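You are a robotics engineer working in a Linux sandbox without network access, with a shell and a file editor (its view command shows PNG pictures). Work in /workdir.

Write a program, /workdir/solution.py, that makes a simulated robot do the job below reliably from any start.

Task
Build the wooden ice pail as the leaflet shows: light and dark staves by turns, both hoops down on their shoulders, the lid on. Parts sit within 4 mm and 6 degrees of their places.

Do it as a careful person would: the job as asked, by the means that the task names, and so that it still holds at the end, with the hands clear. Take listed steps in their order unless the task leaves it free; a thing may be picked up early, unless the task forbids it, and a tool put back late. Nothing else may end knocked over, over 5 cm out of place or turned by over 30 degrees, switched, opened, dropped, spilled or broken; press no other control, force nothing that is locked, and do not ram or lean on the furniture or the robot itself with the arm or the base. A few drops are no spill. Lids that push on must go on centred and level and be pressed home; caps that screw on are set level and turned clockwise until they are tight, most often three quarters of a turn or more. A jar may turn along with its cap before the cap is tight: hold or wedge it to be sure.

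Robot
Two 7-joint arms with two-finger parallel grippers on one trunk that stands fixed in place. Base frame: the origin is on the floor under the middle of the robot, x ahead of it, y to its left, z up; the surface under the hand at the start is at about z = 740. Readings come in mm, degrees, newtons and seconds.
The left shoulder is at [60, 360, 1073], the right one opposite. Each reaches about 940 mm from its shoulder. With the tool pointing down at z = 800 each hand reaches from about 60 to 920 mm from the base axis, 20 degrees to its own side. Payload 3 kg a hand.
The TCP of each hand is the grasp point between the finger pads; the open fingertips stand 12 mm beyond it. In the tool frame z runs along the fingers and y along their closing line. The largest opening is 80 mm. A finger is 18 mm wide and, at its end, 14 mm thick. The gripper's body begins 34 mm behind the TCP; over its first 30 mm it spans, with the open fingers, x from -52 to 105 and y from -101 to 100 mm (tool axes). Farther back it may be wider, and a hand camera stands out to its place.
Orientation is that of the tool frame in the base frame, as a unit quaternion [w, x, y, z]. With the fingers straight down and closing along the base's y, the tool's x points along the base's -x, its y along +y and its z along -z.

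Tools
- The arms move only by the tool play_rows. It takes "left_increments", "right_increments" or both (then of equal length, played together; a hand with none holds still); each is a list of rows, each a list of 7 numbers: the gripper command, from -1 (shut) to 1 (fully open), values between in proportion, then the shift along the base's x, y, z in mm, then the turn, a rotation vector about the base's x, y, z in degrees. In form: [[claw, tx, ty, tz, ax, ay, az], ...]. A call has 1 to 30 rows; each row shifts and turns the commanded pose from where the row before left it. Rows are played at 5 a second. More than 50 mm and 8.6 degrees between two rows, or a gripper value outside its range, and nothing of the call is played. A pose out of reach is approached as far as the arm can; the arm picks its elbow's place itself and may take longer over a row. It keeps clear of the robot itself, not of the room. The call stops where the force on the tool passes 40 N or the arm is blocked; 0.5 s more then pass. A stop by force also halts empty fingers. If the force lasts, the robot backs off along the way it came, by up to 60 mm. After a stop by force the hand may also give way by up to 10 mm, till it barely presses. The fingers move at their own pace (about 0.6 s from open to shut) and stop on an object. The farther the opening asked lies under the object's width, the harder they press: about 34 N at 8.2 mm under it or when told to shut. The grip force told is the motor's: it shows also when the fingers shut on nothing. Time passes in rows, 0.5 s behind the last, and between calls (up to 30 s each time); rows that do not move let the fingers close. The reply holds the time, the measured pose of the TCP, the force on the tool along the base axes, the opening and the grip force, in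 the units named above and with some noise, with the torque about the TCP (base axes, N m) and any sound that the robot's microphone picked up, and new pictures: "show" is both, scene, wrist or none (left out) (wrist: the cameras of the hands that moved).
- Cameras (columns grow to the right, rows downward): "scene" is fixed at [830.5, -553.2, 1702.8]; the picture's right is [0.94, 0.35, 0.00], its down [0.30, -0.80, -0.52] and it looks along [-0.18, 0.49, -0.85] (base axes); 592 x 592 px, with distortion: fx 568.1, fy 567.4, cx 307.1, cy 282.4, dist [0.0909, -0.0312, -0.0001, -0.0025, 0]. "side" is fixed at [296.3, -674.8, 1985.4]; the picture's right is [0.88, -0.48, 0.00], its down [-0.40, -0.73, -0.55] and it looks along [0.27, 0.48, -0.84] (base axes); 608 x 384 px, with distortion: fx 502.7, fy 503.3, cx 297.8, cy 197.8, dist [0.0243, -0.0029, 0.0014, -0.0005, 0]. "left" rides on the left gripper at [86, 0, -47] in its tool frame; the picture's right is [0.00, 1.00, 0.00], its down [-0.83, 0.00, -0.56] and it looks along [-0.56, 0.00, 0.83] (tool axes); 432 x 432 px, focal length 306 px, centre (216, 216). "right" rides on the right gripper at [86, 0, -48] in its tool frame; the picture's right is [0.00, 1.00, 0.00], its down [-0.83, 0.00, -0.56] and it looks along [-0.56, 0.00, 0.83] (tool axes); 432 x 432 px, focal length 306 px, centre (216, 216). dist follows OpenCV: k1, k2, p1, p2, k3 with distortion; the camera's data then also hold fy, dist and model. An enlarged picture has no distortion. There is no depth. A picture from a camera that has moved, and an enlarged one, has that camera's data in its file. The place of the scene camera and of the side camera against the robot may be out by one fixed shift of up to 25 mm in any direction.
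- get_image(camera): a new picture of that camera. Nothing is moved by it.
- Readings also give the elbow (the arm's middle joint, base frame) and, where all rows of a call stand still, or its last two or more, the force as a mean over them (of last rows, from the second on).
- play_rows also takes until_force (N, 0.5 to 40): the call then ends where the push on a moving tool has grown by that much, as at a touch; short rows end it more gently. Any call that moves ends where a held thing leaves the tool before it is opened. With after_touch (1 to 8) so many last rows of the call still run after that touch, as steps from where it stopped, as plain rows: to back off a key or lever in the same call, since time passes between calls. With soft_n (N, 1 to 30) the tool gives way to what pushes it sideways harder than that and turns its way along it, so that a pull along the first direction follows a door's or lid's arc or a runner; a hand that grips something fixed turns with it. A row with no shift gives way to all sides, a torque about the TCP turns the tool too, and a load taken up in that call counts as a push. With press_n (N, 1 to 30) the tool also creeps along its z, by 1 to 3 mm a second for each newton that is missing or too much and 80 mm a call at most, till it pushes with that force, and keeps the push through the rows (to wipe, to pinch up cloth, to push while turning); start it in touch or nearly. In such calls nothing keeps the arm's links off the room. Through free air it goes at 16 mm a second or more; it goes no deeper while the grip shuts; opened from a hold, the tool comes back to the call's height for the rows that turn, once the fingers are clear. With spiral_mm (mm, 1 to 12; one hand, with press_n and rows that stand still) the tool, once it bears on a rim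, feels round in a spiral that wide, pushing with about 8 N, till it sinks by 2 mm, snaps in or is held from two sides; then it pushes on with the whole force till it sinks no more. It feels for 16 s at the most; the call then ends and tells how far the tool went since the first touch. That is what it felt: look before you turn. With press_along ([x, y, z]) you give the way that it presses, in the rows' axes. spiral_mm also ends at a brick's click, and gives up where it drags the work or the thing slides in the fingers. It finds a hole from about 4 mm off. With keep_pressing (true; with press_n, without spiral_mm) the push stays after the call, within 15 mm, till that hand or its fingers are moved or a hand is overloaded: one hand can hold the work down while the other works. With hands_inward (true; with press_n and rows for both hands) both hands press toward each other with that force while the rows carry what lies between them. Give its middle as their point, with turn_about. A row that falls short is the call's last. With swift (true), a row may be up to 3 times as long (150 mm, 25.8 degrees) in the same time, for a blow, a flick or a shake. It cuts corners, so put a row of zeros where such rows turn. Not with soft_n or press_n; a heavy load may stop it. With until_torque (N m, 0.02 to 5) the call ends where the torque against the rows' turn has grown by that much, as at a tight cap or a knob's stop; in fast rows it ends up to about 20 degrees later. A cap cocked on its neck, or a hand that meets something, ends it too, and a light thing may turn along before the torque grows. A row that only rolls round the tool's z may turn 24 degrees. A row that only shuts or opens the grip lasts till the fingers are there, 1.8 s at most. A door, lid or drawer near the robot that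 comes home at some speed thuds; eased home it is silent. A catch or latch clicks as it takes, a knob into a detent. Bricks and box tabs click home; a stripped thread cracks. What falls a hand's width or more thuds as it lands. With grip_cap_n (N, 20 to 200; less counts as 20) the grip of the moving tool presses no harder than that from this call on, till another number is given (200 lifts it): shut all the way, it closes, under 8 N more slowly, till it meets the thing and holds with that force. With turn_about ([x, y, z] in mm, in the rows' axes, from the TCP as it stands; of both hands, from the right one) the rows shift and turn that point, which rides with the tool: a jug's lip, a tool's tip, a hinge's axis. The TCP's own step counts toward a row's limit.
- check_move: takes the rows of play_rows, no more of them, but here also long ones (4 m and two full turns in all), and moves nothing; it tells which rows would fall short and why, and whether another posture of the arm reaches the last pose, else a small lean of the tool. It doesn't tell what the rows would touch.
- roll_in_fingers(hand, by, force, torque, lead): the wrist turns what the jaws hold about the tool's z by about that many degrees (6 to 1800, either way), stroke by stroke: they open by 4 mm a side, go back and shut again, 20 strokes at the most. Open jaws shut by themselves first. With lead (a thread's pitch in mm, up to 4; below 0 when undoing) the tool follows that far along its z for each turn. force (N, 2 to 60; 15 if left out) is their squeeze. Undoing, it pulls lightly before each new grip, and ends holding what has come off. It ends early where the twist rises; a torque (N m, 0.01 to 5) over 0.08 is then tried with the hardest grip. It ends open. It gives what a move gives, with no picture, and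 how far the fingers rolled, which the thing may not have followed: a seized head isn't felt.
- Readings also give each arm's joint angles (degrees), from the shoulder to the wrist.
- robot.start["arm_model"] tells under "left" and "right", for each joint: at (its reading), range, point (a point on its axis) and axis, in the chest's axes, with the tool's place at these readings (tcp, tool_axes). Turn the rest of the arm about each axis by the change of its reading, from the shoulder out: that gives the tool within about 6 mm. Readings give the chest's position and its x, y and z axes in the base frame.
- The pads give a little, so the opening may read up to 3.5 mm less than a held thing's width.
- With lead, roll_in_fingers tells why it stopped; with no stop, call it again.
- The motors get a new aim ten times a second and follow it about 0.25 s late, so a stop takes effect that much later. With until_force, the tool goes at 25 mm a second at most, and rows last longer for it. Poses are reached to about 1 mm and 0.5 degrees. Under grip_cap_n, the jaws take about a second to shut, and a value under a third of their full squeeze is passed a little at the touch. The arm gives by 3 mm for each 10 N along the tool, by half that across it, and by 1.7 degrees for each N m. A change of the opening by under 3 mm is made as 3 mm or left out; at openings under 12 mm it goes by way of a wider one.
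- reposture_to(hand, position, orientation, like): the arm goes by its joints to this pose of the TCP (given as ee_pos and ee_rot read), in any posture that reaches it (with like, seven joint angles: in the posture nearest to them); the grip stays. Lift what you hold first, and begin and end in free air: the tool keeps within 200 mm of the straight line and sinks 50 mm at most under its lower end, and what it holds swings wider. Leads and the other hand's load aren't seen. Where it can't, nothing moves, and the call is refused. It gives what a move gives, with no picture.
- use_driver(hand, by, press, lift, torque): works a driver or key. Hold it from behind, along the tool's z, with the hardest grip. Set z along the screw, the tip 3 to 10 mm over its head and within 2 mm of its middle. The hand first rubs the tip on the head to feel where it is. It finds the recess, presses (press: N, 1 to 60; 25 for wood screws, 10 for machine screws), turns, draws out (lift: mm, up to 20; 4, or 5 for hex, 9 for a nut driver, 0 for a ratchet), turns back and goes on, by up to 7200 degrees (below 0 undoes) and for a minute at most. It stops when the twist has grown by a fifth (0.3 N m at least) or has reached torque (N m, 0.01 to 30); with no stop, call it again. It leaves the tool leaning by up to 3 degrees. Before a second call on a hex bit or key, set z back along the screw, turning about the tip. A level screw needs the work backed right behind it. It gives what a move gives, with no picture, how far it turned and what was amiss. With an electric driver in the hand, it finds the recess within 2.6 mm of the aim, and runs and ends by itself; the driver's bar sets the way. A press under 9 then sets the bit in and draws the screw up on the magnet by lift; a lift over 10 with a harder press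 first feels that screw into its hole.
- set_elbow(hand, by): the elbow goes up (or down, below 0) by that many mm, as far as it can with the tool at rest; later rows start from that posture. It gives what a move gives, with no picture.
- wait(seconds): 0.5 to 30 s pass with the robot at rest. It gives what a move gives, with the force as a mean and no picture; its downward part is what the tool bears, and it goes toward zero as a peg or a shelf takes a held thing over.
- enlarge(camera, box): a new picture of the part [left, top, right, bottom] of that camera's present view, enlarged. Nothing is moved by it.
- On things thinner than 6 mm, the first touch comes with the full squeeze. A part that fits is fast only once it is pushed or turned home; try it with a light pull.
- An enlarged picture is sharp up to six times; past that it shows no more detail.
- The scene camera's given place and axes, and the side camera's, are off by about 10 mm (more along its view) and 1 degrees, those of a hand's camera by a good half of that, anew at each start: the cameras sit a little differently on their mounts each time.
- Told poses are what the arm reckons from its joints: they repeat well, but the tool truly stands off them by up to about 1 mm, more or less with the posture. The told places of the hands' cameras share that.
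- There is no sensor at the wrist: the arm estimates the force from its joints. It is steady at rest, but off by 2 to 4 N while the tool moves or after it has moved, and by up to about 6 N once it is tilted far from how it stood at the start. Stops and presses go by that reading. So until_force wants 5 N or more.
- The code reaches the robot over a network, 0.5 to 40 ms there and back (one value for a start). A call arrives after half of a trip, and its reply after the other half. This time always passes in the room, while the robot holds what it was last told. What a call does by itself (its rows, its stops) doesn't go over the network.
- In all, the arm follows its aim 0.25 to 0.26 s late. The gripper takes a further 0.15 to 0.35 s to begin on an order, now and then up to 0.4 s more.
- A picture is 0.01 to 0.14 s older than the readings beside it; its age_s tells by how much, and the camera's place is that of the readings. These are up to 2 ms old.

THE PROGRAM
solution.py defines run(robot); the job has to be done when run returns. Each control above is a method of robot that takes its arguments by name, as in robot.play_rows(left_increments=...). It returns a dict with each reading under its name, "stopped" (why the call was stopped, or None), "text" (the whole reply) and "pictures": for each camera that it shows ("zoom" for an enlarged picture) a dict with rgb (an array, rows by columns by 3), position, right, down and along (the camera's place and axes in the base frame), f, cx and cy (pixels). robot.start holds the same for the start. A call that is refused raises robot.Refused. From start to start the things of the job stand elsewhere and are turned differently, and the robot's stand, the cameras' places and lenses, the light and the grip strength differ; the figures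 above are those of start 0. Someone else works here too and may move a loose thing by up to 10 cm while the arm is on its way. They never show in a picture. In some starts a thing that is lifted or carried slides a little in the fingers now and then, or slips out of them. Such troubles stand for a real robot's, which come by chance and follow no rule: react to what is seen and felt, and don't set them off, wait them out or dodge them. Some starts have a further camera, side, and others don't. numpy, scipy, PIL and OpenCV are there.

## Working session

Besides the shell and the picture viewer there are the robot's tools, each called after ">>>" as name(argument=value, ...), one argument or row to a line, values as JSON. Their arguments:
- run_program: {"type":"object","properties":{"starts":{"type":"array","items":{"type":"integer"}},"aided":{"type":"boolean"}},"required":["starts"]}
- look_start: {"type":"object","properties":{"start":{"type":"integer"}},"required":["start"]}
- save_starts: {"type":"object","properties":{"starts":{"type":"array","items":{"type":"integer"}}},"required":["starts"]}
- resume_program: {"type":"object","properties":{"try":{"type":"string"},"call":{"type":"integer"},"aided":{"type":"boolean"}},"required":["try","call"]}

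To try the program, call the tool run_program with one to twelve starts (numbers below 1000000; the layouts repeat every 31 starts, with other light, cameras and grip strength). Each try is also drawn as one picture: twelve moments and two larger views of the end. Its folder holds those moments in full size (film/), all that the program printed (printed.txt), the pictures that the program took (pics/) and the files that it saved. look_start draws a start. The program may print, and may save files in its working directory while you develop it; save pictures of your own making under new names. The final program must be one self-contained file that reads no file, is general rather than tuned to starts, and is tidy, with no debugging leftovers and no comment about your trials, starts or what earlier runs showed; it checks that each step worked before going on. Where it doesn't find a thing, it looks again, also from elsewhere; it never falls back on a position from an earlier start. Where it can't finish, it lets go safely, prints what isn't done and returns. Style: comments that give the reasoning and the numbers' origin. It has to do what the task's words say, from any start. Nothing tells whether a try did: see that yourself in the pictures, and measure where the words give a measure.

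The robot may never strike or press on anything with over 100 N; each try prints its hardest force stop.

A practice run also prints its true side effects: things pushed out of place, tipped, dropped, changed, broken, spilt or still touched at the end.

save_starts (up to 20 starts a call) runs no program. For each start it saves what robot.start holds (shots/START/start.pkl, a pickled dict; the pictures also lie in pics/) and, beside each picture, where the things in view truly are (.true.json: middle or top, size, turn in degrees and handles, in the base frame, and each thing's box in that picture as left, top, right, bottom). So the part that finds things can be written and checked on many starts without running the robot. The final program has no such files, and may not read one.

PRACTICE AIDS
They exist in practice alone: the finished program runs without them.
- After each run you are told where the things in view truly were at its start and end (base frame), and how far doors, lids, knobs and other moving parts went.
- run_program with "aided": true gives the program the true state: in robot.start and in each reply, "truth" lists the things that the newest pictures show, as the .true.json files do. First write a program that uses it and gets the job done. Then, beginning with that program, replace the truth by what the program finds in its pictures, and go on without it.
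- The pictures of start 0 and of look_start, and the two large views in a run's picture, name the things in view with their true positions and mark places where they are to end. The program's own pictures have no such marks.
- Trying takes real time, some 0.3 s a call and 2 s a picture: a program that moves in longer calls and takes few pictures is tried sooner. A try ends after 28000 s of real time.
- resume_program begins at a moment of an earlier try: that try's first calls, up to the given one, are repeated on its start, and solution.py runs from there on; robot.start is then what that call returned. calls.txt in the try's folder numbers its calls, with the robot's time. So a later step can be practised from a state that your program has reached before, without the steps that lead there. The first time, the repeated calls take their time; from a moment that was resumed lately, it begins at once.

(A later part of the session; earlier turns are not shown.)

```bash
cd /workdir; ls -la . src dev; cat src/10_head.py src/20_shapes.py
```

```text
.:
total 84
drwxr-xr-x  9 agent agent  4096 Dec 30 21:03 .
drwxr-xr-x 22 root  root   4096 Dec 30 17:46 ..
drwxr-xr-x  2 agent agent  4096 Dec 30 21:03 dev
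-rw-r--r--  1 agent agent   610 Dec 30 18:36 lay.py
-rw-r--r--  1 agent agent   826 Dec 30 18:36 mont.py
drwxr-xr-x  2 agent agent  4096 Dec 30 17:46 pics
drwxr-xr-x  7 agent agent  4096 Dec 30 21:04 runs
drwxr-xr-x 33 agent agent  4096 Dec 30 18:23 shots
-rw-r--r--  1 agent agent   308 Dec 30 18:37 show.py
-rw-r--r--  1 agent agent 34158 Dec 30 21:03 solution.py
drwxr-xr-x  2 agent agent  4096 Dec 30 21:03 src
drwxr-xr-x  3 agent agent  4096 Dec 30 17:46 start0
drwxr-xr-x  2 agent agent  4096 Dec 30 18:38 v

dev:
total 52
drwxr-xr-x 2 agent agent 4096 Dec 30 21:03 .
drwxr-xr-x 9 agent agent 4096 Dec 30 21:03 ..
-rw-r--r-- 1 agent agent 2104 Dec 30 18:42 ex1.py
-rw-r--r-- 1 agent agent 1212 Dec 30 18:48 ex2.py
-rw-r--r-- 1 agent agent 1330 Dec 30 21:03 ex3.py
-rw-r--r-- 1 agent agent 3085 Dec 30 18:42 exlib.py
-rw-r--r-- 1 agent agent 2445 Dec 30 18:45 fit2.py
-rw-r--r-- 1 agent agent  979 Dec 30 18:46 fit3.py
-rw-r--r-- 1 agent agent 3089 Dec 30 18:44 fitdim.py
-rw-r--r-- 1 agent agent  719 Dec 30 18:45 foot.pkl
-rw-r--r-- 1 agent agent  905 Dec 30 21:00 reach.py
-rw-r--r-- 1 agent agent 5836 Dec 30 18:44 vis0.py

src:
total 44
drwxr-xr-x 2 agent agent  4096 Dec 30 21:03 .
drwxr-xr-x 9 agent agent  4096 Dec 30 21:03 ..
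-rw-r--r-- 1 agent agent  2182 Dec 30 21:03 10_head.py
-rw-r--r-- 1 agent agent 11455 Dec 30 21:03 20_shapes.py
-rw-r--r-- 1 agent agent 12227 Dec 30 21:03 30_vision.py
-rw-r--r-- 1 agent agent  6964 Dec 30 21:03 40_arm.py
"""Builds the wooden ice pail in the leaflet's order.

  1 foot   2 four light staves   3 four dark staves   4 black hoop
  5 brass hoop   6 steel liner   7 drain plate   8 lid

The fits are a few tenths of a millimetre wide, finer than the told camera
places and the arms' own reckoning.  So every part is an edge model that is
fitted to the hand cameras' pictures, and a held part is lined up against the
pail in pictures that show both at once: what is wrong with a camera's place
is then wrong for both alike and drops out.

Lengths are in mm, angles in degrees, poses are 4 x 4 matrices.
"""
import itertools

import cv2
import numpy as np
from numpy.linalg import inv, norm
from scipy.spatial import ConvexHull
from scipy.spatial.transform import Rotation


class Trouble(Exception):
    """A step did not work out; the text says why."""


# ---------------------------------------------------------------- geometry

UP = np.array([0.0, 0.0, 1.0])


def pose(p=(0, 0, 0), R=None):
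    T = np.eye(4)
    T[:3, 3] = p
    if R is not None:
        T[:3, :3] = R
    return T


def rot(axis, degrees):
    return Rotation.from_euler(axis, degrees, degrees=True).as_matrix()


def turned(axis, degrees):
    return pose(R=rot(axis, degrees))


def apply(T, points):
    return np.asarray(points, float) @ T[:3, :3].T + T[:3, 3]


def from_vector(d):
    """The pose of a shift d[:3] and a rotation vector d[3:]."""
    return pose(d[:3], Rotation.from_rotvec(d[3:], degrees=True).as_matrix())


def to_vector(T):
    return np.r_[T[:3, 3], Rotation.from_matrix(T[:3, :3]).as_rotvec(degrees=True)]


def raised(T, height):
    return pose((0, 0, height)) @ T


def heading(v):
    return np.degrees(np.arctan2(v[1], v[0]))


def direction(degrees):
    return rot('z', degrees)[:, 0]


def wrap(angle, period=360.0):
    return (angle + period / 2) % period - period / 2


def lean(T):
    """The angle between a pose's z axis and the vertical."""
    return np.degrees(np.arccos(np.clip(T[2, 2], -1, 1)))


def grid(*axes):
    return np.array(list(itertools.product(*axes)), float)


def span(half, step):
    n = int(round(half / step))
    return np.arange(-n, n + 1) * step


# ------------------------------------------------------------------ shapes
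# Sizes were measured by triangulation in enlarged pictures of the parts.

TABLE_Z = 740.0
BOARD_Z = 749.0                 # the work board is 9 mm thick
TAN_22 = np.tan(np.pi / 8)      # an octagon's half side per mm of apothem

FOOT_TOP = 30.0                 # rim and middle of the foot are equally high
GROOVE_FLOOR = 10.0
STAVE_APOTHEM = 52.0            # inner face of a 13 mm stave, centred in the 51.7 to 65.35 groove
STAVE_HEIGHT = 110.0
LOWER_SHOULDER, UPPER_SHOULDER = 44.0, 87.0     # above a stave's lower end
PAIL_TOP = GROOVE_FLOOR + STAVE_HEIGHT
LINER_HEIGHT, LINER_FLOOR = 104.0, 4.0
LID_PLUG = 7.0                  # the part of the lid that sinks into the liner


def octagon(apothem, z):
    """Corners of an octagon whose sides face 0, 45, 90 ... degrees."""
    t = np.radians(45.0 * np.arange(8) - 22.5)
    r = apothem / np.cos(np.pi / 8)
    return np.c_[r * np.cos(t), r * np.sin(t), np.full(8, float(z))]


def circle(radius, z, n=24):
    t = np.arange(n) * 2 * np.pi / n
    return np.c_[radius * np.cos(t), radius * np.sin(t), np.full(n, float(z))]


class Shape:
    """A rigid thing: points on its edges, convex solids that hide what is
    behind them, and points on its faces where its colour can be read."""

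    def __init__(self):
        self.points, self.tangents, self.lengths = [], [], []
        self.barrels, self.solids, self.paint, self.cloud = [], [], [], []

    def line(self, a, b, n):
        a, b = np.asarray(a, float), np.asarray(b, float)
        # The ends are left out: at a corner two edges run into each other.
        for t in np.linspace(0.12, 0.88, n) if n > 1 else [0.5]:
            self.points.append(a + t * (b - a))
            self.tangents.append((b - a) / norm(b - a))
            self.lengths.append(norm(b - a) / n)

    def loop(self, corners, n):
        for a, b in zip(corners, np.roll(corners, -1, axis=0)):
            self.line(a, b, n)

    def ring(self, radius, z, n):
        for p in circle(radius, z, n):
            self.points.append(p)
            self.tangents.append(np.array([-p[1], p[0], 0]) / radius)
            self.lengths.append(2 * np.pi * radius / n)

    def solid(self, *corners):
        corners = np.vstack(corners)
        hull = ConvexHull(corners)
        self.solids.append(np.unique(hull.equations.round(4), axis=0))
        for triangle in corners[hull.simplices]:
            for a, b in zip(triangle, np.roll(triangle, 1, axis=0)):
                self.cloud.extend(np.linspace(a, b, int(norm(b - a) / 6) + 2))

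    def wall(self, *rings):
        """A hollow ring, as one convex solid a side."""
        n = len(rings[0])
        for k in range(n):
            self.solid(*[r[[k, (k + 1) % n]] for r in rings])

    def finish(self):
        for name in ('points', 'tangents', 'lengths', 'paint', 'cloud'):
            setattr(self, name, np.array(getattr(self, name), float))
        self.cloud = self.cloud[np.unique((self.cloud // 4), axis=0, return_index=True)[1]]
        self.middle = (self.cloud.min(0) + self.cloud.max(0)) / 2
        self.radius = norm(self.cloud - self.middle, axis=1).max() + 4
        most = max(len(s) for s in self.solids)
        self.planes = np.array([s[np.arange(most) % len(s)] for s in self.solids])
        return self

    def hides(self, eye, points):
        """Which points lie behind or in this shape (all in its own frame)."""
        rays = eye - points
        t = np.clip(((self.middle - points) * rays).sum(1) / (rays * rays).sum(1), 0, 1)
        near = norm(points + t[:, None] * rays - self.middle, axis=1) < self.radius
        hidden = np.zeros(len(points), bool)
        if near.any():
            normals = self.planes[..., :3]
            # The solids are shrunk by 0.12 mm so that they don't hide their own edges.
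            a = np.einsum('nd,skd->nsk', points[near], normals) + self.planes[..., 3] + 0.12
            b = np.einsum('nd,skd->nsk', rays[near], normals)
            cut = -a / np.where(abs(b) < 1e-9, 1e-9, b)
            enter = np.where(b <= -1e-9, cut, 0).max(2)
            leave = np.where(b > -1e-9, cut, 1).min(2)
            hidden[near] = (enter < leave).any(1)
        return hidden

    def outline(self, eye):
        """Points, tangents and lengths of the edges that can be seen from eye."""
        P, D, L = [self.points], [self.tangents], [self.lengths]
        for radius, low, high in self.barrels:      # a round side's outline moves with the eye
            if norm(eye[:2]) > radius + 1:
                swing = np.degrees(np.arccos(radius / norm(eye[:2])))
                n = max(2, int((high - low) / 6))
                for side in (-swing, swing):
                    foot = radius * direction(heading(eye) + side)
                    P.append(foot + np.linspace(low + 2, high - 2, n)[:, None] * UP)
                    D.append(np.tile(UP, (n, 1)))
                    L.append(np.full(n, (high - low) / n))
        P, D, L = np.vstack(P), np.vstack(D), np.concatenate(L)
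        seen = ~self.hides(eye, P)
        return P[seen], D[seen], L[seen]


def foot_shape():
    """Origin under its middle."""
    s = Shape()
    for apothem, z, n in ((69.15, 30, 8), (66.85, 30, 6), (65.35, 28.3, 6), (49.7, 30, 7),
                          (51.7, 28, 6), (69.15, 10, 6), (69.15, 2, 6)):
        s.loop(octagon(apothem, z), n)
    s.solid(octagon(69.15, 0), octagon(69.15, GROOVE_FLOOR))
    s.solid(octagon(51.7, 0), octagon(51.7, 28), octagon(49.7, 30))
    s.wall(octagon(69.15, 0), octagon(69.15, 30), octagon(66.85, 30),
           octagon(65.35, 28.3), octagon(65.35, 0))
    s.paint = circle(30, 30)
    return s.finish()


def stave_shape():
    """Origin at the lower middle of the flat inner face, x towards the stepped outer face."""
    def section(thick, z):
        inner, outer = 21.18, 21.18 + thick * TAN_22
        return np.array([[0, -inner, z], [thick, -outer, z], [thick, outer, z], [0, inner, z]])

    s = Shape()
    for thick, low, high, n in ((13.05, 1.2, LOWER_SHOULDER, 8), (10.55, LOWER_SHOULDER, UPPER_SHOULDER, 8),
                                (8.1, UPPER_SHOULDER, 107.05, 4)):
        a, b = section(thick, low), section(thick, high)
        s.solid(a, b)
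        for k in range(4):
            s.line(a[k], b[k], n)
        s.line(a[1], a[2], 7)
        s.line(b[1], b[2], 7)
        s.paint += [[x, y, (low + high) / 2 + dz] for x in (0, thick) for y in (-12, 0, 12) for dz in (-5, 5)]
    end, top = section(13.05, 1.2), section(6.05, STAVE_HEIGHT)
    s.solid(section(8.1, 107.05), top)
    for edge, n in (([0, 1], 5), ([2, 3], 5), ([0, 3], 7)):
        s.line(*end[edge], n)
    for edge, n in (([0, 1], 2), ([2, 3], 2), ([0, 3], 8), ([1, 2], 8)):
        s.line(*top[edge], n)
    return s.finish()


def hoop_shape(inner, outer, height, lug_end, lug_height):
    """Origin under its middle, the two 14 mm wide lugs along x."""
    s = Shape()
    rings = [octagon(a, z) for a in (inner, outer) for z in (0.3, height)]
    for corners in rings:
        s.loop(corners, 7)
    s.wall(*rings)
    for side in (-1, 1):
        low, high = (np.array([[side * outer, -7, z], [side * lug_end, -7, z],
                               [side * lug_end, 7, z], [side * outer, 7, z]]) for z in (0.3, lug_height))
        s.solid(low, high)
        for k in range(3):
            s.line(low[k], low[k + 1], 3)
            s.line(high[k], high[k + 1], 3)
        for k in (1, 2):
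            s.line(low[k], high[k], 2)
    s.paint = [p for a in (inner, outer) for p in circle(a, height / 2, 8)]
    s.lug_end, s.lug_height = lug_end, lug_height
    return s.finish()


def liner_shape():
    s = Shape()
    for radius, z in ((50.5, LINER_HEIGHT), (46.5, LINER_HEIGHT), (50.5, 0.5)):
        s.ring(radius, z, 56)
    s.barrels = [(50.5, 0, LINER_HEIGHT)]
    s.wall(*[circle(r, z) for r in (47.0, 50.5) for z in (0, LINER_HEIGHT)])
    s.solid(circle(50.5, 0), circle(50.5, LINER_FLOOR))
    s.paint = np.vstack([circle(50.5, z) for z in (30, 70)])
    return s.finish()


def drain_shape():
    """A 91 mm plate on a ring, with a post whose knob is 16 mm thick."""
    s = Shape()
    for radius, z, n in ((45.65, 11.8, 64), (8, 68, 14), (8, 86, 14), (6.1, 88.2, 12)):
        s.ring(radius, z, n)
    s.barrels = [(5, 12, 68), (8, 68, 86)]
    s.solid(circle(40, 0), circle(40, 9))
    s.solid(circle(45.6, 9), circle(45.6, 11.8))
    s.solid(circle(5, 11.8, 12), circle(5, 68, 12))
    s.solid(circle(8, 68, 12), circle(8, 86, 12), circle(6.1, 88.2, 12))
    s.paint = np.vstack([circle(13, 11.8, 8), circle(42, 11.8)])
    return s.finish()


def lid_shape():
    """A 108 mm disc over its plug, with a knob 26 mm thick."""
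    s = Shape()
    for radius, z, n in ((53.9, LID_PLUG, 56), (53.9, 14.1, 56), (49.9, 18.2, 56),
                         (13, 29.2, 18), (13, 40.1, 18), (10, 43.1, 16)):
        s.ring(radius, z, n)
    s.barrels = [(13, 29, 40)]
    s.solid(circle(45.5, 0), circle(45.5, LID_PLUG))
    s.solid(circle(53.9, LID_PLUG), circle(53.9, 14.1), circle(49.9, 18.2))
    s.solid(circle(7, 18, 12), circle(7, 29.2, 12))
    s.solid(circle(13, 29.2, 16), circle(13, 40.1, 16), circle(10, 43.1, 16))
    s.paint = circle(35, 18.2)
    return s.finish()


BOARD_HALF = np.array([160.0, 400.0])
# Middles of the eight holders on the board, whose x points away from the robot.
HOLDERS = [np.array([-115.5, side * (105.0 + 83 * k), 0]) for side in (1, -1) for k in range(4)]


def board_shape():
    """Origin in the middle of its top; each holder is a pair of 12 mm high rails."""
    s = Shape()
    corners = np.array([[-1, -1, 0], [1, -1, 0], [1, 1, 0], [-1, 1, 0]]) * np.r_[BOARD_HALF, 0]
    s.loop(corners, 50)
    for holder in HOLDERS:
        for side in (-1, 1):
            s.solid(holder + grid((7 * side, 13 * side), (-20, 20), (0, 12)))
    s.paint = grid(np.arange(-80, 150, 20), np.arange(-380, 390, 20), [0])
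    return s.finish()


SHAPES = {
    'board': board_shape(), 'foot': foot_shape(), 'stave': stave_shape(),
    'black hoop': hoop_shape(63.2, 66.15, 16, 82.0, 16),
    'brass hoop': hoop_shape(61.0, 63.85, 12, 79.8, 11.5),
    'liner': liner_shape(), 'drain plate': drain_shape(), 'lid': lid_shape(),
}


def finger_boxes(opening):
    """Low and high corners, in the tool frame, of both pads and both fingers above them."""
    gap = opening / 2
    boxes = []
    for side in (-1, 1):
        for x, ys, zs in ((9.5, (0, 14.5), (-7, 12)), (11, (8, 27), (-34, -7))):
            y = sorted(side * (gap + v) for v in ys)
            boxes.append([(-x, y[0], zs[0]), (x, y[1], zs[1])])
    return np.array(boxes, float)


# The rest of the hand as seen by the other hand's camera, within the told outer bounds.
BODY_BOXES = np.array([
    [(-21, -102, -100), (21, 102, -34)],        # palm
    [(-52, -19, -90), (-20, 19, -49)],          # the box on its back
    [(68, -20, -90), (110, 20, -38)],           # camera
    [(20, -12, -100), (70, 12, -62)],           # its bracket
    [(-88, -88, -260), (88, 88, -98)],          # wrist, whichever way it is turned
], float)


def hand_shape(opening, with_body):
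    s = Shape()
    boxes = finger_boxes(opening)
    for low, high in np.vstack([boxes, BODY_BOXES]) if with_body else boxes:
        # 1 mm larger all round, so that a finger's own edges aren't taken for a part's.
        s.solid(grid(*zip(low - 1, high + 1)))
    return s.finish()
```

```bash
cd /workdir; cat src/30_vision.py src/40_arm.py
```

```text
# ------------------------------------------------------------------ vision

# The hand camera in the tool frame as the robot tells it (x right, y down, z along the view).
TOLD_MOUNT = pose((85.9, 0, -47.7), rot('y', -34.22) @ rot('z', 90))
PICTURE, FOCAL = 432, 305.8
# How far a tool may truly stand off its told pose: shifts, then turns.
TOOL_DOUBT = (0.7, 0.7, 0.7, 0.12, 0.12, 0.12)
# Search width and tolerance in pixels for each round of a fit.
WIDE = ((14, 8), (10, 5), (6, 3), (4, 2), (3, 1.5), (2, 1))
NARROW = WIDE[2:]
TURNS = 12                      # edge directions that a search tells apart


class Node:
    """A pose relative to a parent (None: the base frame), and what is believed of it beforehand."""

    def __init__(self, T, doubt=TOOL_DOUBT, parent=None):
        self.parent = parent
        self.believe(doubt, T)

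    def believe(self, doubt, T=None):
        self.T = (self.T if T is None else T).copy()
        self.prior, self.doubt = self.T.copy(), np.array(doubt, float)

    def chain(self):
        return (self.parent.chain() if self.parent else []) + [self]

    def world(self):
        return self.parent.world() @ self.T if self.parent else self.T


class Thing:
    """A shape at a pose."""

    def __init__(self, name, shape, node=None):
        self.name, self.shape, self.node = name, shape, node

    def pose(self):
        return self.node.world()

    def middle(self):
        return apply(self.pose(), self.shape.middle)


class View:
    """A hand camera's picture.  tool is the hand's pose when it was taken and
    mount the camera's pose on the hand; a fit may adjust both."""

    def __init__(self, picture, mount):
        axes = Rotation.from_matrix(np.array([picture[k] for k in ('right', 'down', 'along')]).T)
        self.told = pose(picture['position'], axes.as_matrix()) @ inv(TOLD_MOUNT)
        self.tool, self.mount = Node(self.told), mount
        self.rgb, self.f = picture['rgb'], picture['f']
        self.centre = np.array([picture['cx'], picture['cy']]) - 0.5
        # The root evens out the grain between bright and dark faces.
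        self.image = cv2.GaussianBlur(np.sqrt(self.rgb.astype(np.float32) + 10), (0, 0), 0.7)
        self.hands = []         # the robot's hands, which hide things in this picture
        self.maps = {}

    def camera(self):
        return self.tool.world() @ self.mount.T

    def pixels(self, X):
        return self.f * X[..., :2] / np.maximum(X[..., 2:], 1.0) + self.centre

    def across(self, X, D):
        """Unit normals in the picture of edges along D at X, and their pixels per mm."""
        t = D[:, :2] - X[:, :2] / X[:, 2:] * D[:, 2:]
        length = norm(t, axis=1) + 1e-9
        return np.c_[-t[:, 1], t[:, 0]] / length[:, None], length * self.f / X[:, 2]

    def shows(self, points, others=()):
        """Which points (base frame) are in the picture and not hidden by others or a hand."""
        camera = self.camera()
        X = apply(inv(camera), points)
        u = self.pixels(X)
        seen = (X[:, 2] > 20) & (u > 4).all(1) & (u < PICTURE - 5).all(1)
        for other in list(others) + self.hands:
            if seen.any():
                back = inv(other.pose())
                seen[seen] = ~other.shape.hides(apply(back, camera[:3, 3]), apply(back, points[seen]))
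        return seen

    def edges_of(self, thing, others):
        """The thing's edge points, tangents and lengths that this picture should show."""
        T = thing.pose()
        P, D, L = thing.shape.outline(apply(inv(T), self.camera()[:3, 3]))
        seen = self.shows(apply(T, P), [o for o in others if o is not thing])
        return P[seen], D[seen], L[seen]

    def nearest_edges(self, u, normals, width, tolerance):
        """Along each normal: the offset of the likeliest edge, and its strength (0: none)."""
        steps = np.arange(-width - 1, width + 1.01, 0.5)
        along = np.c_[normals[:, 1], -normals[:, 0]]
        profile = 0
        for k in (-2, -1, 0, 1, 2):
            at = (u[:, None] + steps[None, :, None] * normals[:, None] + k * along[:, None]).astype(np.float32)
            profile = profile + cv2.remap(self.image, at[..., 0], at[..., 1], cv2.INTER_CUBIC,
                                          borderMode=cv2.BORDER_REPLICATE) / 5
        slope = norm(profile[:, 2:] - profile[:, :-2], axis=2)
        steps = steps[2:-2]
        a, b, c = slope[:, :-2], slope[:, 1:-1], slope[:, 2:]
        peak = (b > a) & (b >= c) & (b > 0.14)          # grain alone stays under this
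        best = (peak * np.sqrt(b) * np.exp(-0.5 * (steps / tolerance) ** 2)).argmax(1)
        a, b, c, peak = (v[np.arange(len(u)), best] for v in (a, b, c, peak))
        return steps[best] + 0.25 * (a - c) / np.minimum(a - 2 * b + c, -1e-6), b * peak

    def edge_maps(self, spread):
        """For each edge direction, how much more edge lies within spread pixels than is usual there."""
        if spread not in self.maps:
            gx, gy = (cv2.Sobel(self.image, cv2.CV_32F, *d) / 8 for d in ((1, 0), (0, 1)))
            c, s = (cv2.GaussianBlur(m.sum(2), (0, 0), 0.8) for m in (gx * gx - gy * gy, 2 * gx * gy))
            power = np.hypot(c, s)
            strength = power / (power + max(0.03, 8 * np.median(power)))
            angle = np.arctan2(s, c) / 2
            disc = cv2.getStructuringElement(cv2.MORPH_ELLIPSE, (2 * spread - 1,) * 2)
            maps = np.array([cv2.GaussianBlur(cv2.dilate(strength * np.cos(angle - k * np.pi / TURNS) ** 16, disc),
                                              (0, 0), 0.5 * spread) for k in range(TURNS)], np.float32)
            self.maps[spread] = maps - 0.7 * cv2.GaussianBlur(maps.mean(0), (0, 0), 4.0 * spread)
        return self.maps[spread]

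    def scan(self, shape, T, shifts, step, others=()):
        """Edge evidence for the shape at T moved by each shift (base frame), which lie step mm
        apart, and the length of edge in pixels that it rests on."""
        camera = self.camera()
        A = inv(camera) @ T
        P, D, L = shape.outline(inv(A)[:3, 3])
        if len(others):
            seen = self.shows(apply(T, P), others)
            P, D, L = P[seen], D[seen], L[seen]
        X = apply(A, P)
        if len(X) < 8 or X[:, 2].min() < 20:
            return np.zeros(len(shifts)), 0.0
        keep = slice(None, None, len(X) // 140 + 1)
        X, D, L = X[keep], D[keep], L[keep] * keep.step
        normals, scale = self.across(X, D @ A[:3, :3].T)
        turn = np.round(np.arctan2(normals[:, 1], normals[:, 0]) * TURNS / np.pi).astype(int) % TURNS
        maps = self.edge_maps(int(np.clip(round(0.6 * step * self.f / np.median(X[:, 2])), 1, 8)))
        u = self.pixels(X.astype(np.float32) + (shifts @ camera[:3, :3]).astype(np.float32)[:, None])
        u = np.rint(u).astype(np.int32)
        inside = ((u >= 0) & (u < PICTURE)).all(2)
        u *= inside[..., None]
        return (maps[turn, u[..., 1], u[..., 0]] * inside) @ (L * scale), (L * scale).sum()

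    def colour(self, thing, others):
        """The median colour of the thing's faces, or None if too little of them shows."""
        T, camera = thing.pose(), self.camera()
        paint = thing.shape.paint
        paint = apply(T, paint[~thing.shape.hides(apply(inv(T), camera[:3, 3]), paint)])
        paint = paint[self.shows(paint, [o for o in others if o is not thing])]
        if len(paint) < 4:
            return None
        u = np.rint(self.pixels(apply(inv(camera), paint))).astype(int)
        return np.median(self.rgb[u[:, 1], u[:, 0]], axis=0) + 1.0


def scan(views, shape, poses, shifts, step, others=()):
    """Scores (poses x shifts) of a shape over several views, about 0 to 0.8."""
    scores = []
    for T in poses:
        sums, lengths = zip(*[v.scan(shape, T, shifts, step, others) for v in views])
        scores.append(sum(sums) / (sum(lengths) + 30.0))
    return np.array(scores)


def best_poses(views, shape, poses, shifts, step, others=(), count=1):
    """The best-scoring poses out of poses x shifts, each clearly unlike the better ones."""
    scores = scan(views, shape, poses, shifts, step, others)
    ends = shape.cloud[::max(1, len(shape.cloud) // 12)]
    found = []
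    for k in np.argsort(-scores, axis=None)[:4000]:
        i, j = np.unravel_index(k, scores.shape)
        T = pose(shifts[j]) @ poses[i]
        if all(norm(apply(T, ends) - apply(U, ends), axis=1).max() > 3 * step for _, U in found):
            found.append((scores[i, j], T))
            if len(found) == count:
                break
    return found


class Match:
    """A thing's edge points in one view, paired with edges found in the picture."""

    def __init__(self, view, thing, edges, width, tolerance):
        self.view, self.thing = view, thing
        P, D, L = edges
        A = inv(view.camera()) @ thing.pose()
        X = apply(A, P)
        u = view.pixels(X)
        self.normals, scale = view.across(X, D @ A[:3, :3].T)
        offsets, strength = view.nearest_edges(u, self.normals, width, tolerance)
        self.points, self.found = P, u + offsets[:, None] * self.normals
        # Points that crowd together in the picture tell no more than one of them does.
        self.share = np.minimum(1.0, L * scale / 6)
        self.weights = np.minimum(1.0, strength / 0.6) * self.share
        self.hits = (strength > 0) & (abs(offsets) < 1.3)

    def linearise(self, index):
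        """Residuals in pixels, and their derivatives by the nodes in index."""
        view, camera = self.view, self.view.camera()
        W = apply(self.thing.pose(), self.points)
        X = apply(inv(camera), W)
        residuals = ((view.pixels(X) - self.found) * self.normals).sum(1)
        slope = np.c_[self.normals, -(self.normals * X[:, :2]).sum(1) / X[:, 2]] * (view.f / X[:, 2:])
        slope = slope @ camera[:3, :3].T
        frames = [(n, n.world(), 1) for n in self.thing.node.chain()]
        frames += [(n, n.world(), -1) for n in view.tool.chain()] + [(view.mount, camera, -1)]
        J = np.zeros((len(W), 6 * len(index)))
        for node, F, sign in frames:
            if node in index:
                g = slope @ F[:3, :3]
                k = 6 * index[node]
                J[:, k:k + 6] += sign * np.c_[g, np.radians(np.cross(apply(inv(F), W), g))]
        return residuals, J


def adjust(matches, nodes, tolerance, rounds=3):
    """Gauss-Newton steps on the nodes; residuals well over tolerance count for little."""
    index = {node: k for k, node in enumerate(nodes)}
    stiffness = np.concatenate([n.doubt for n in nodes]) ** -2.0
    for _ in range(rounds):
        H = np.diag(stiffness)
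        b = stiffness * np.concatenate([to_vector(inv(n.prior) @ n.T) for n in nodes])
        for match in matches:
            r, J = match.linearise(index)
            # Neighbouring points err together, so each is credited with 1 px, not its own 0.2 px.
            w = match.weights / (1 + (r / (0.5 * tolerance)) ** 2)
            H += J.T @ (J * w[:, None])
            b += J.T @ (w * r)
        for node, d in zip(nodes, np.linalg.solve(H, -b).reshape(-1, 6)):
            node.T = node.T @ from_vector(d)


def pair_up(pairs, others, width, tolerance, cache=None):
    cache = {} if cache is None else cache
    for view, thing in pairs:
        if (view, thing) not in cache:
            cache[view, thing] = view.edges_of(thing, others)
    return [Match(v, t, cache[v, t], width, tolerance) for v, t in pairs if len(cache[v, t][0]) >= 3]


def fit(pairs, nodes, others=(), schedule=WIDE):
    """Moves the nodes till each (view, thing) pair's edges lie on the picture's; returns the matches."""
    cache = {}
    for k, (width, tolerance) in enumerate(schedule):
        if k == 2:
            cache = {}          # what is hidden may have changed with the first, large steps
        adjust(pair_up(pairs, others, width, tolerance, cache), nodes, tolerance)
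    return pair_up(pairs, others, 2, 1, cache)


def support(matches, thing=None):
    """The share of a thing's expected edges that the pictures really show."""
    mine = [m for m in matches if thing is None or m.thing is thing]
    return sum((m.share * m.hits).sum() for m in mine) / (sum(m.share.sum() for m in mine) + 3.0)


# -------------------------------------------------------------------- arms

DOWN = np.diag([-1.0, 1.0, -1.0])       # fingers straight down, camera on the robot's side
# From the arm model: the wrist's centre lies 207 mm behind the TCP and 88 mm beside the tool's
# axis, and gets 719 mm from the shoulder when the elbow is straight.
WRIST_BEHIND, WRIST_BESIDE, STRETCH_LIMIT = 207.0, 88.0, 712.0
# Joint 7 lets the tool turn from -119 to 209 degrees (mirrored on the left) against the arm's heading.
ROLL_RANGE = (-119.0, 209.0)


def tool_axes(yaw, tilt=0.0):
    """Tool axes turned by yaw; tilt above 0 swings the fingers away from the camera's side."""
    return rot('z', yaw) @ rot('y', -tilt) @ DOWN


class Arm:
    def __init__(self, robot, name):
        self.robot, self.name = robot, name
        self.side = 1 if name == 'right' else -1
        self.shoulder = np.array([60.0, -360.0 * self.side, 1073.0])
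        # The told mount is off by about 6 mm and 0.6 degrees.
        self.mount = Node(TOLD_MOUNT, (7, 7, 7, 0.7, 0.7, 0.7))
        self.claw, self.held, self.reply = 1.0, None, robot.start
        self.aim = self.measured()

    def read(self, key):
        return self.reply[f'{self.name}_{key}']

    def measured(self):
        w, x, y, z = self.read('ee_rot')
        return pose(self.read('ee_pos'), Rotation.from_quat([x, y, z, w]).as_matrix())

    def width(self):
        return self.read('grip_width')

    def stretch(self, T):
        """How far from the shoulder the wrist's centre has to be for a tool pose."""
        v = T[:3, 3] - WRIST_BEHIND * T[:3, 2] - self.shoulder
        along = v @ T[:3, 2]
        return np.hypot(along, norm(v - along * T[:3, 2]) - WRIST_BESIDE)

    def angles(self, T):
        """A tool pose's yaw, unwound as joint 7 has to take it, and its swing off the vertical."""
        x, y, z, w = Rotation.from_matrix(T[:3, :3] @ DOWN).as_quat()
        ahead = heading(T[:3, 3] - self.shoulder)
        middle = ahead + self.side * np.mean(ROLL_RANGE)
        yaw = middle + wrap(2 * np.degrees(np.arctan2(z, w)) - middle)
        return yaw, Rotation.from_matrix(rot('z', -yaw) @ T[:3, :3] @ DOWN).as_rotvec(degrees=True)

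    def roll_room(self, T):
        """Roughly how many degrees joint 7 has left at a tool pose."""
        roll = self.side * (self.angles(T)[0] - heading(T[:3, 3] - self.shoulder))
        return min(roll - ROLL_RANGE[0], ROLL_RANGE[1] - roll)

    def between(self, A, B, step, turn=8.0, ramp=True):
        """Poses from A (left out) to B, at most step mm and turn degrees apart."""
        (yaw_a, swing_a), (yaw_b, swing_b) = self.angles(A), self.angles(B)
        rows = max(norm(B[:3, 3] - A[:3, 3]) / step, np.hypot(yaw_b - yaw_a, norm(swing_b - swing_a)) / turn)
        speeds = np.ones(max(1, int(np.ceil(rows))))
        if ramp and rows > 0.5:         # a slow first and last row keep a held part from being jerked
            speeds = np.r_[0.4, speeds, 0.4]
        return [pose(A[:3, 3] + t * (B[:3, 3] - A[:3, 3]),
                     rot('z', yaw_a + t * (yaw_b - yaw_a))
                     @ from_vector(np.r_[0, 0, 0, swing_a + t * (swing_b - swing_a)])[:3, :3] @ DOWN)
                for t in np.cumsum(speeds) / speeds.sum()]

    def rows(self, poses):
        rows = []
        for A, B in zip([self.aim] + poses, poses):
            turn = Rotation.from_matrix(B[:3, :3] @ A[:3, :3].T).as_rotvec(degrees=True)
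            rows.append([float(v) for v in (self.claw, *(B[:3, 3] - A[:3, 3]), *turn)])
        return rows

    def path(self, targets, step, turn=8.0, ramp=True):
        return [T for A, B in zip([self.aim] + targets, targets) for T in self.between(A, B, step, turn, ramp)]

    def can_follow(self, *targets):
        """Whether the robot's own check finds the straight moves through targets in reach."""
        rows = self.rows(self.path(list(targets), 400.0, 45.0, ramp=False))
        try:
            return 'every row is in reach' in self.robot.check_move(**{f'{self.name}_increments': rows})['text']
        except self.robot.Refused:      # more rows or turns than one check takes
            return False

    def play(self, poses, **options):
        """Plays the poses; False if the robot stopped on the way."""
        for k in range(0, len(poses), 30):
            chunk = poses[k:k + 30]
            self.reply = self.robot.play_rows(**{f'{self.name}_increments': self.rows(chunk)}, **options)
            self.aim = chunk[-1]
            if self.reply['stopped']:
                self.settle()
                return False
        return True

    def move(self, *targets, step=45.0):
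        """Straight moves through free air."""
        if not self.play(self.path(list(targets), step)):
            raise Trouble(f'the {self.name} arm was stopped on its way')

    def feel(self, target, force, step=4.0):
        """A slow straight move that ends at a touch; True if nothing was touched."""
        return self.play(self.path([target], step, ramp=False), until_force=force)

    def settle(self, seconds=0.6):
        """Lets the arm come to rest; further moves count from where it then is."""
        self.reply = self.robot.wait(seconds=seconds)
        self.aim = self.measured()

    def jaws(self, opening):
        """Sets the opening (0: shut with the full squeeze) and waits for the fingers."""
        self.claw = float(np.clip(opening / 40.0 - 1, -1, 1))
        self.play([self.aim])

    def camera_pose(self, point, distance, yaw, tilt=0.0):
        """The tool pose that has a point in the middle of the picture."""
        axes = tool_axes(yaw, tilt)
        return pose(point - axes @ (self.mount.T[:3, 3] + distance * self.mount.T[:3, 2]), axes)

    def picture(self, points=None, margin=10.0):
        """A View, enlarged to the points (base frame) and margin mm round them."""
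        box = None
        if points is not None:
            X = apply(inv(self.aim @ self.mount.T), points)
            X = X[X[:, 2] > 20]
            if len(X):
                u = FOCAL * X[:, :2] / X[:, 2:] + PICTURE / 2
                pad = FOCAL * margin / X[:, 2:]
                low, high = np.clip((u - pad).min(0), 0, PICTURE), np.clip((u + pad).max(0), 0, PICTURE)
                size = int(max((high - low).max(), PICTURE / 6))        # sharp up to six times
                corner = np.clip((low + high - size) / 2, 0, PICTURE - size).astype(int)
                if size < 0.9 * PICTURE:
                    box = [int(v) for v in (*corner, *(corner + size))]
        if box:
            view = View(self.robot.enlarge(camera=self.name, box=box)['pictures']['zoom'], self.mount)
        else:
            view = View(self.robot.get_image(camera=self.name)['pictures'][self.name], self.mount)
        view.hands = [Thing('fingers', hand_shape(self.width(), False), view.tool)]
        self.aim = view.told            # the camera's place is told more finely than the tool's
        return view
```

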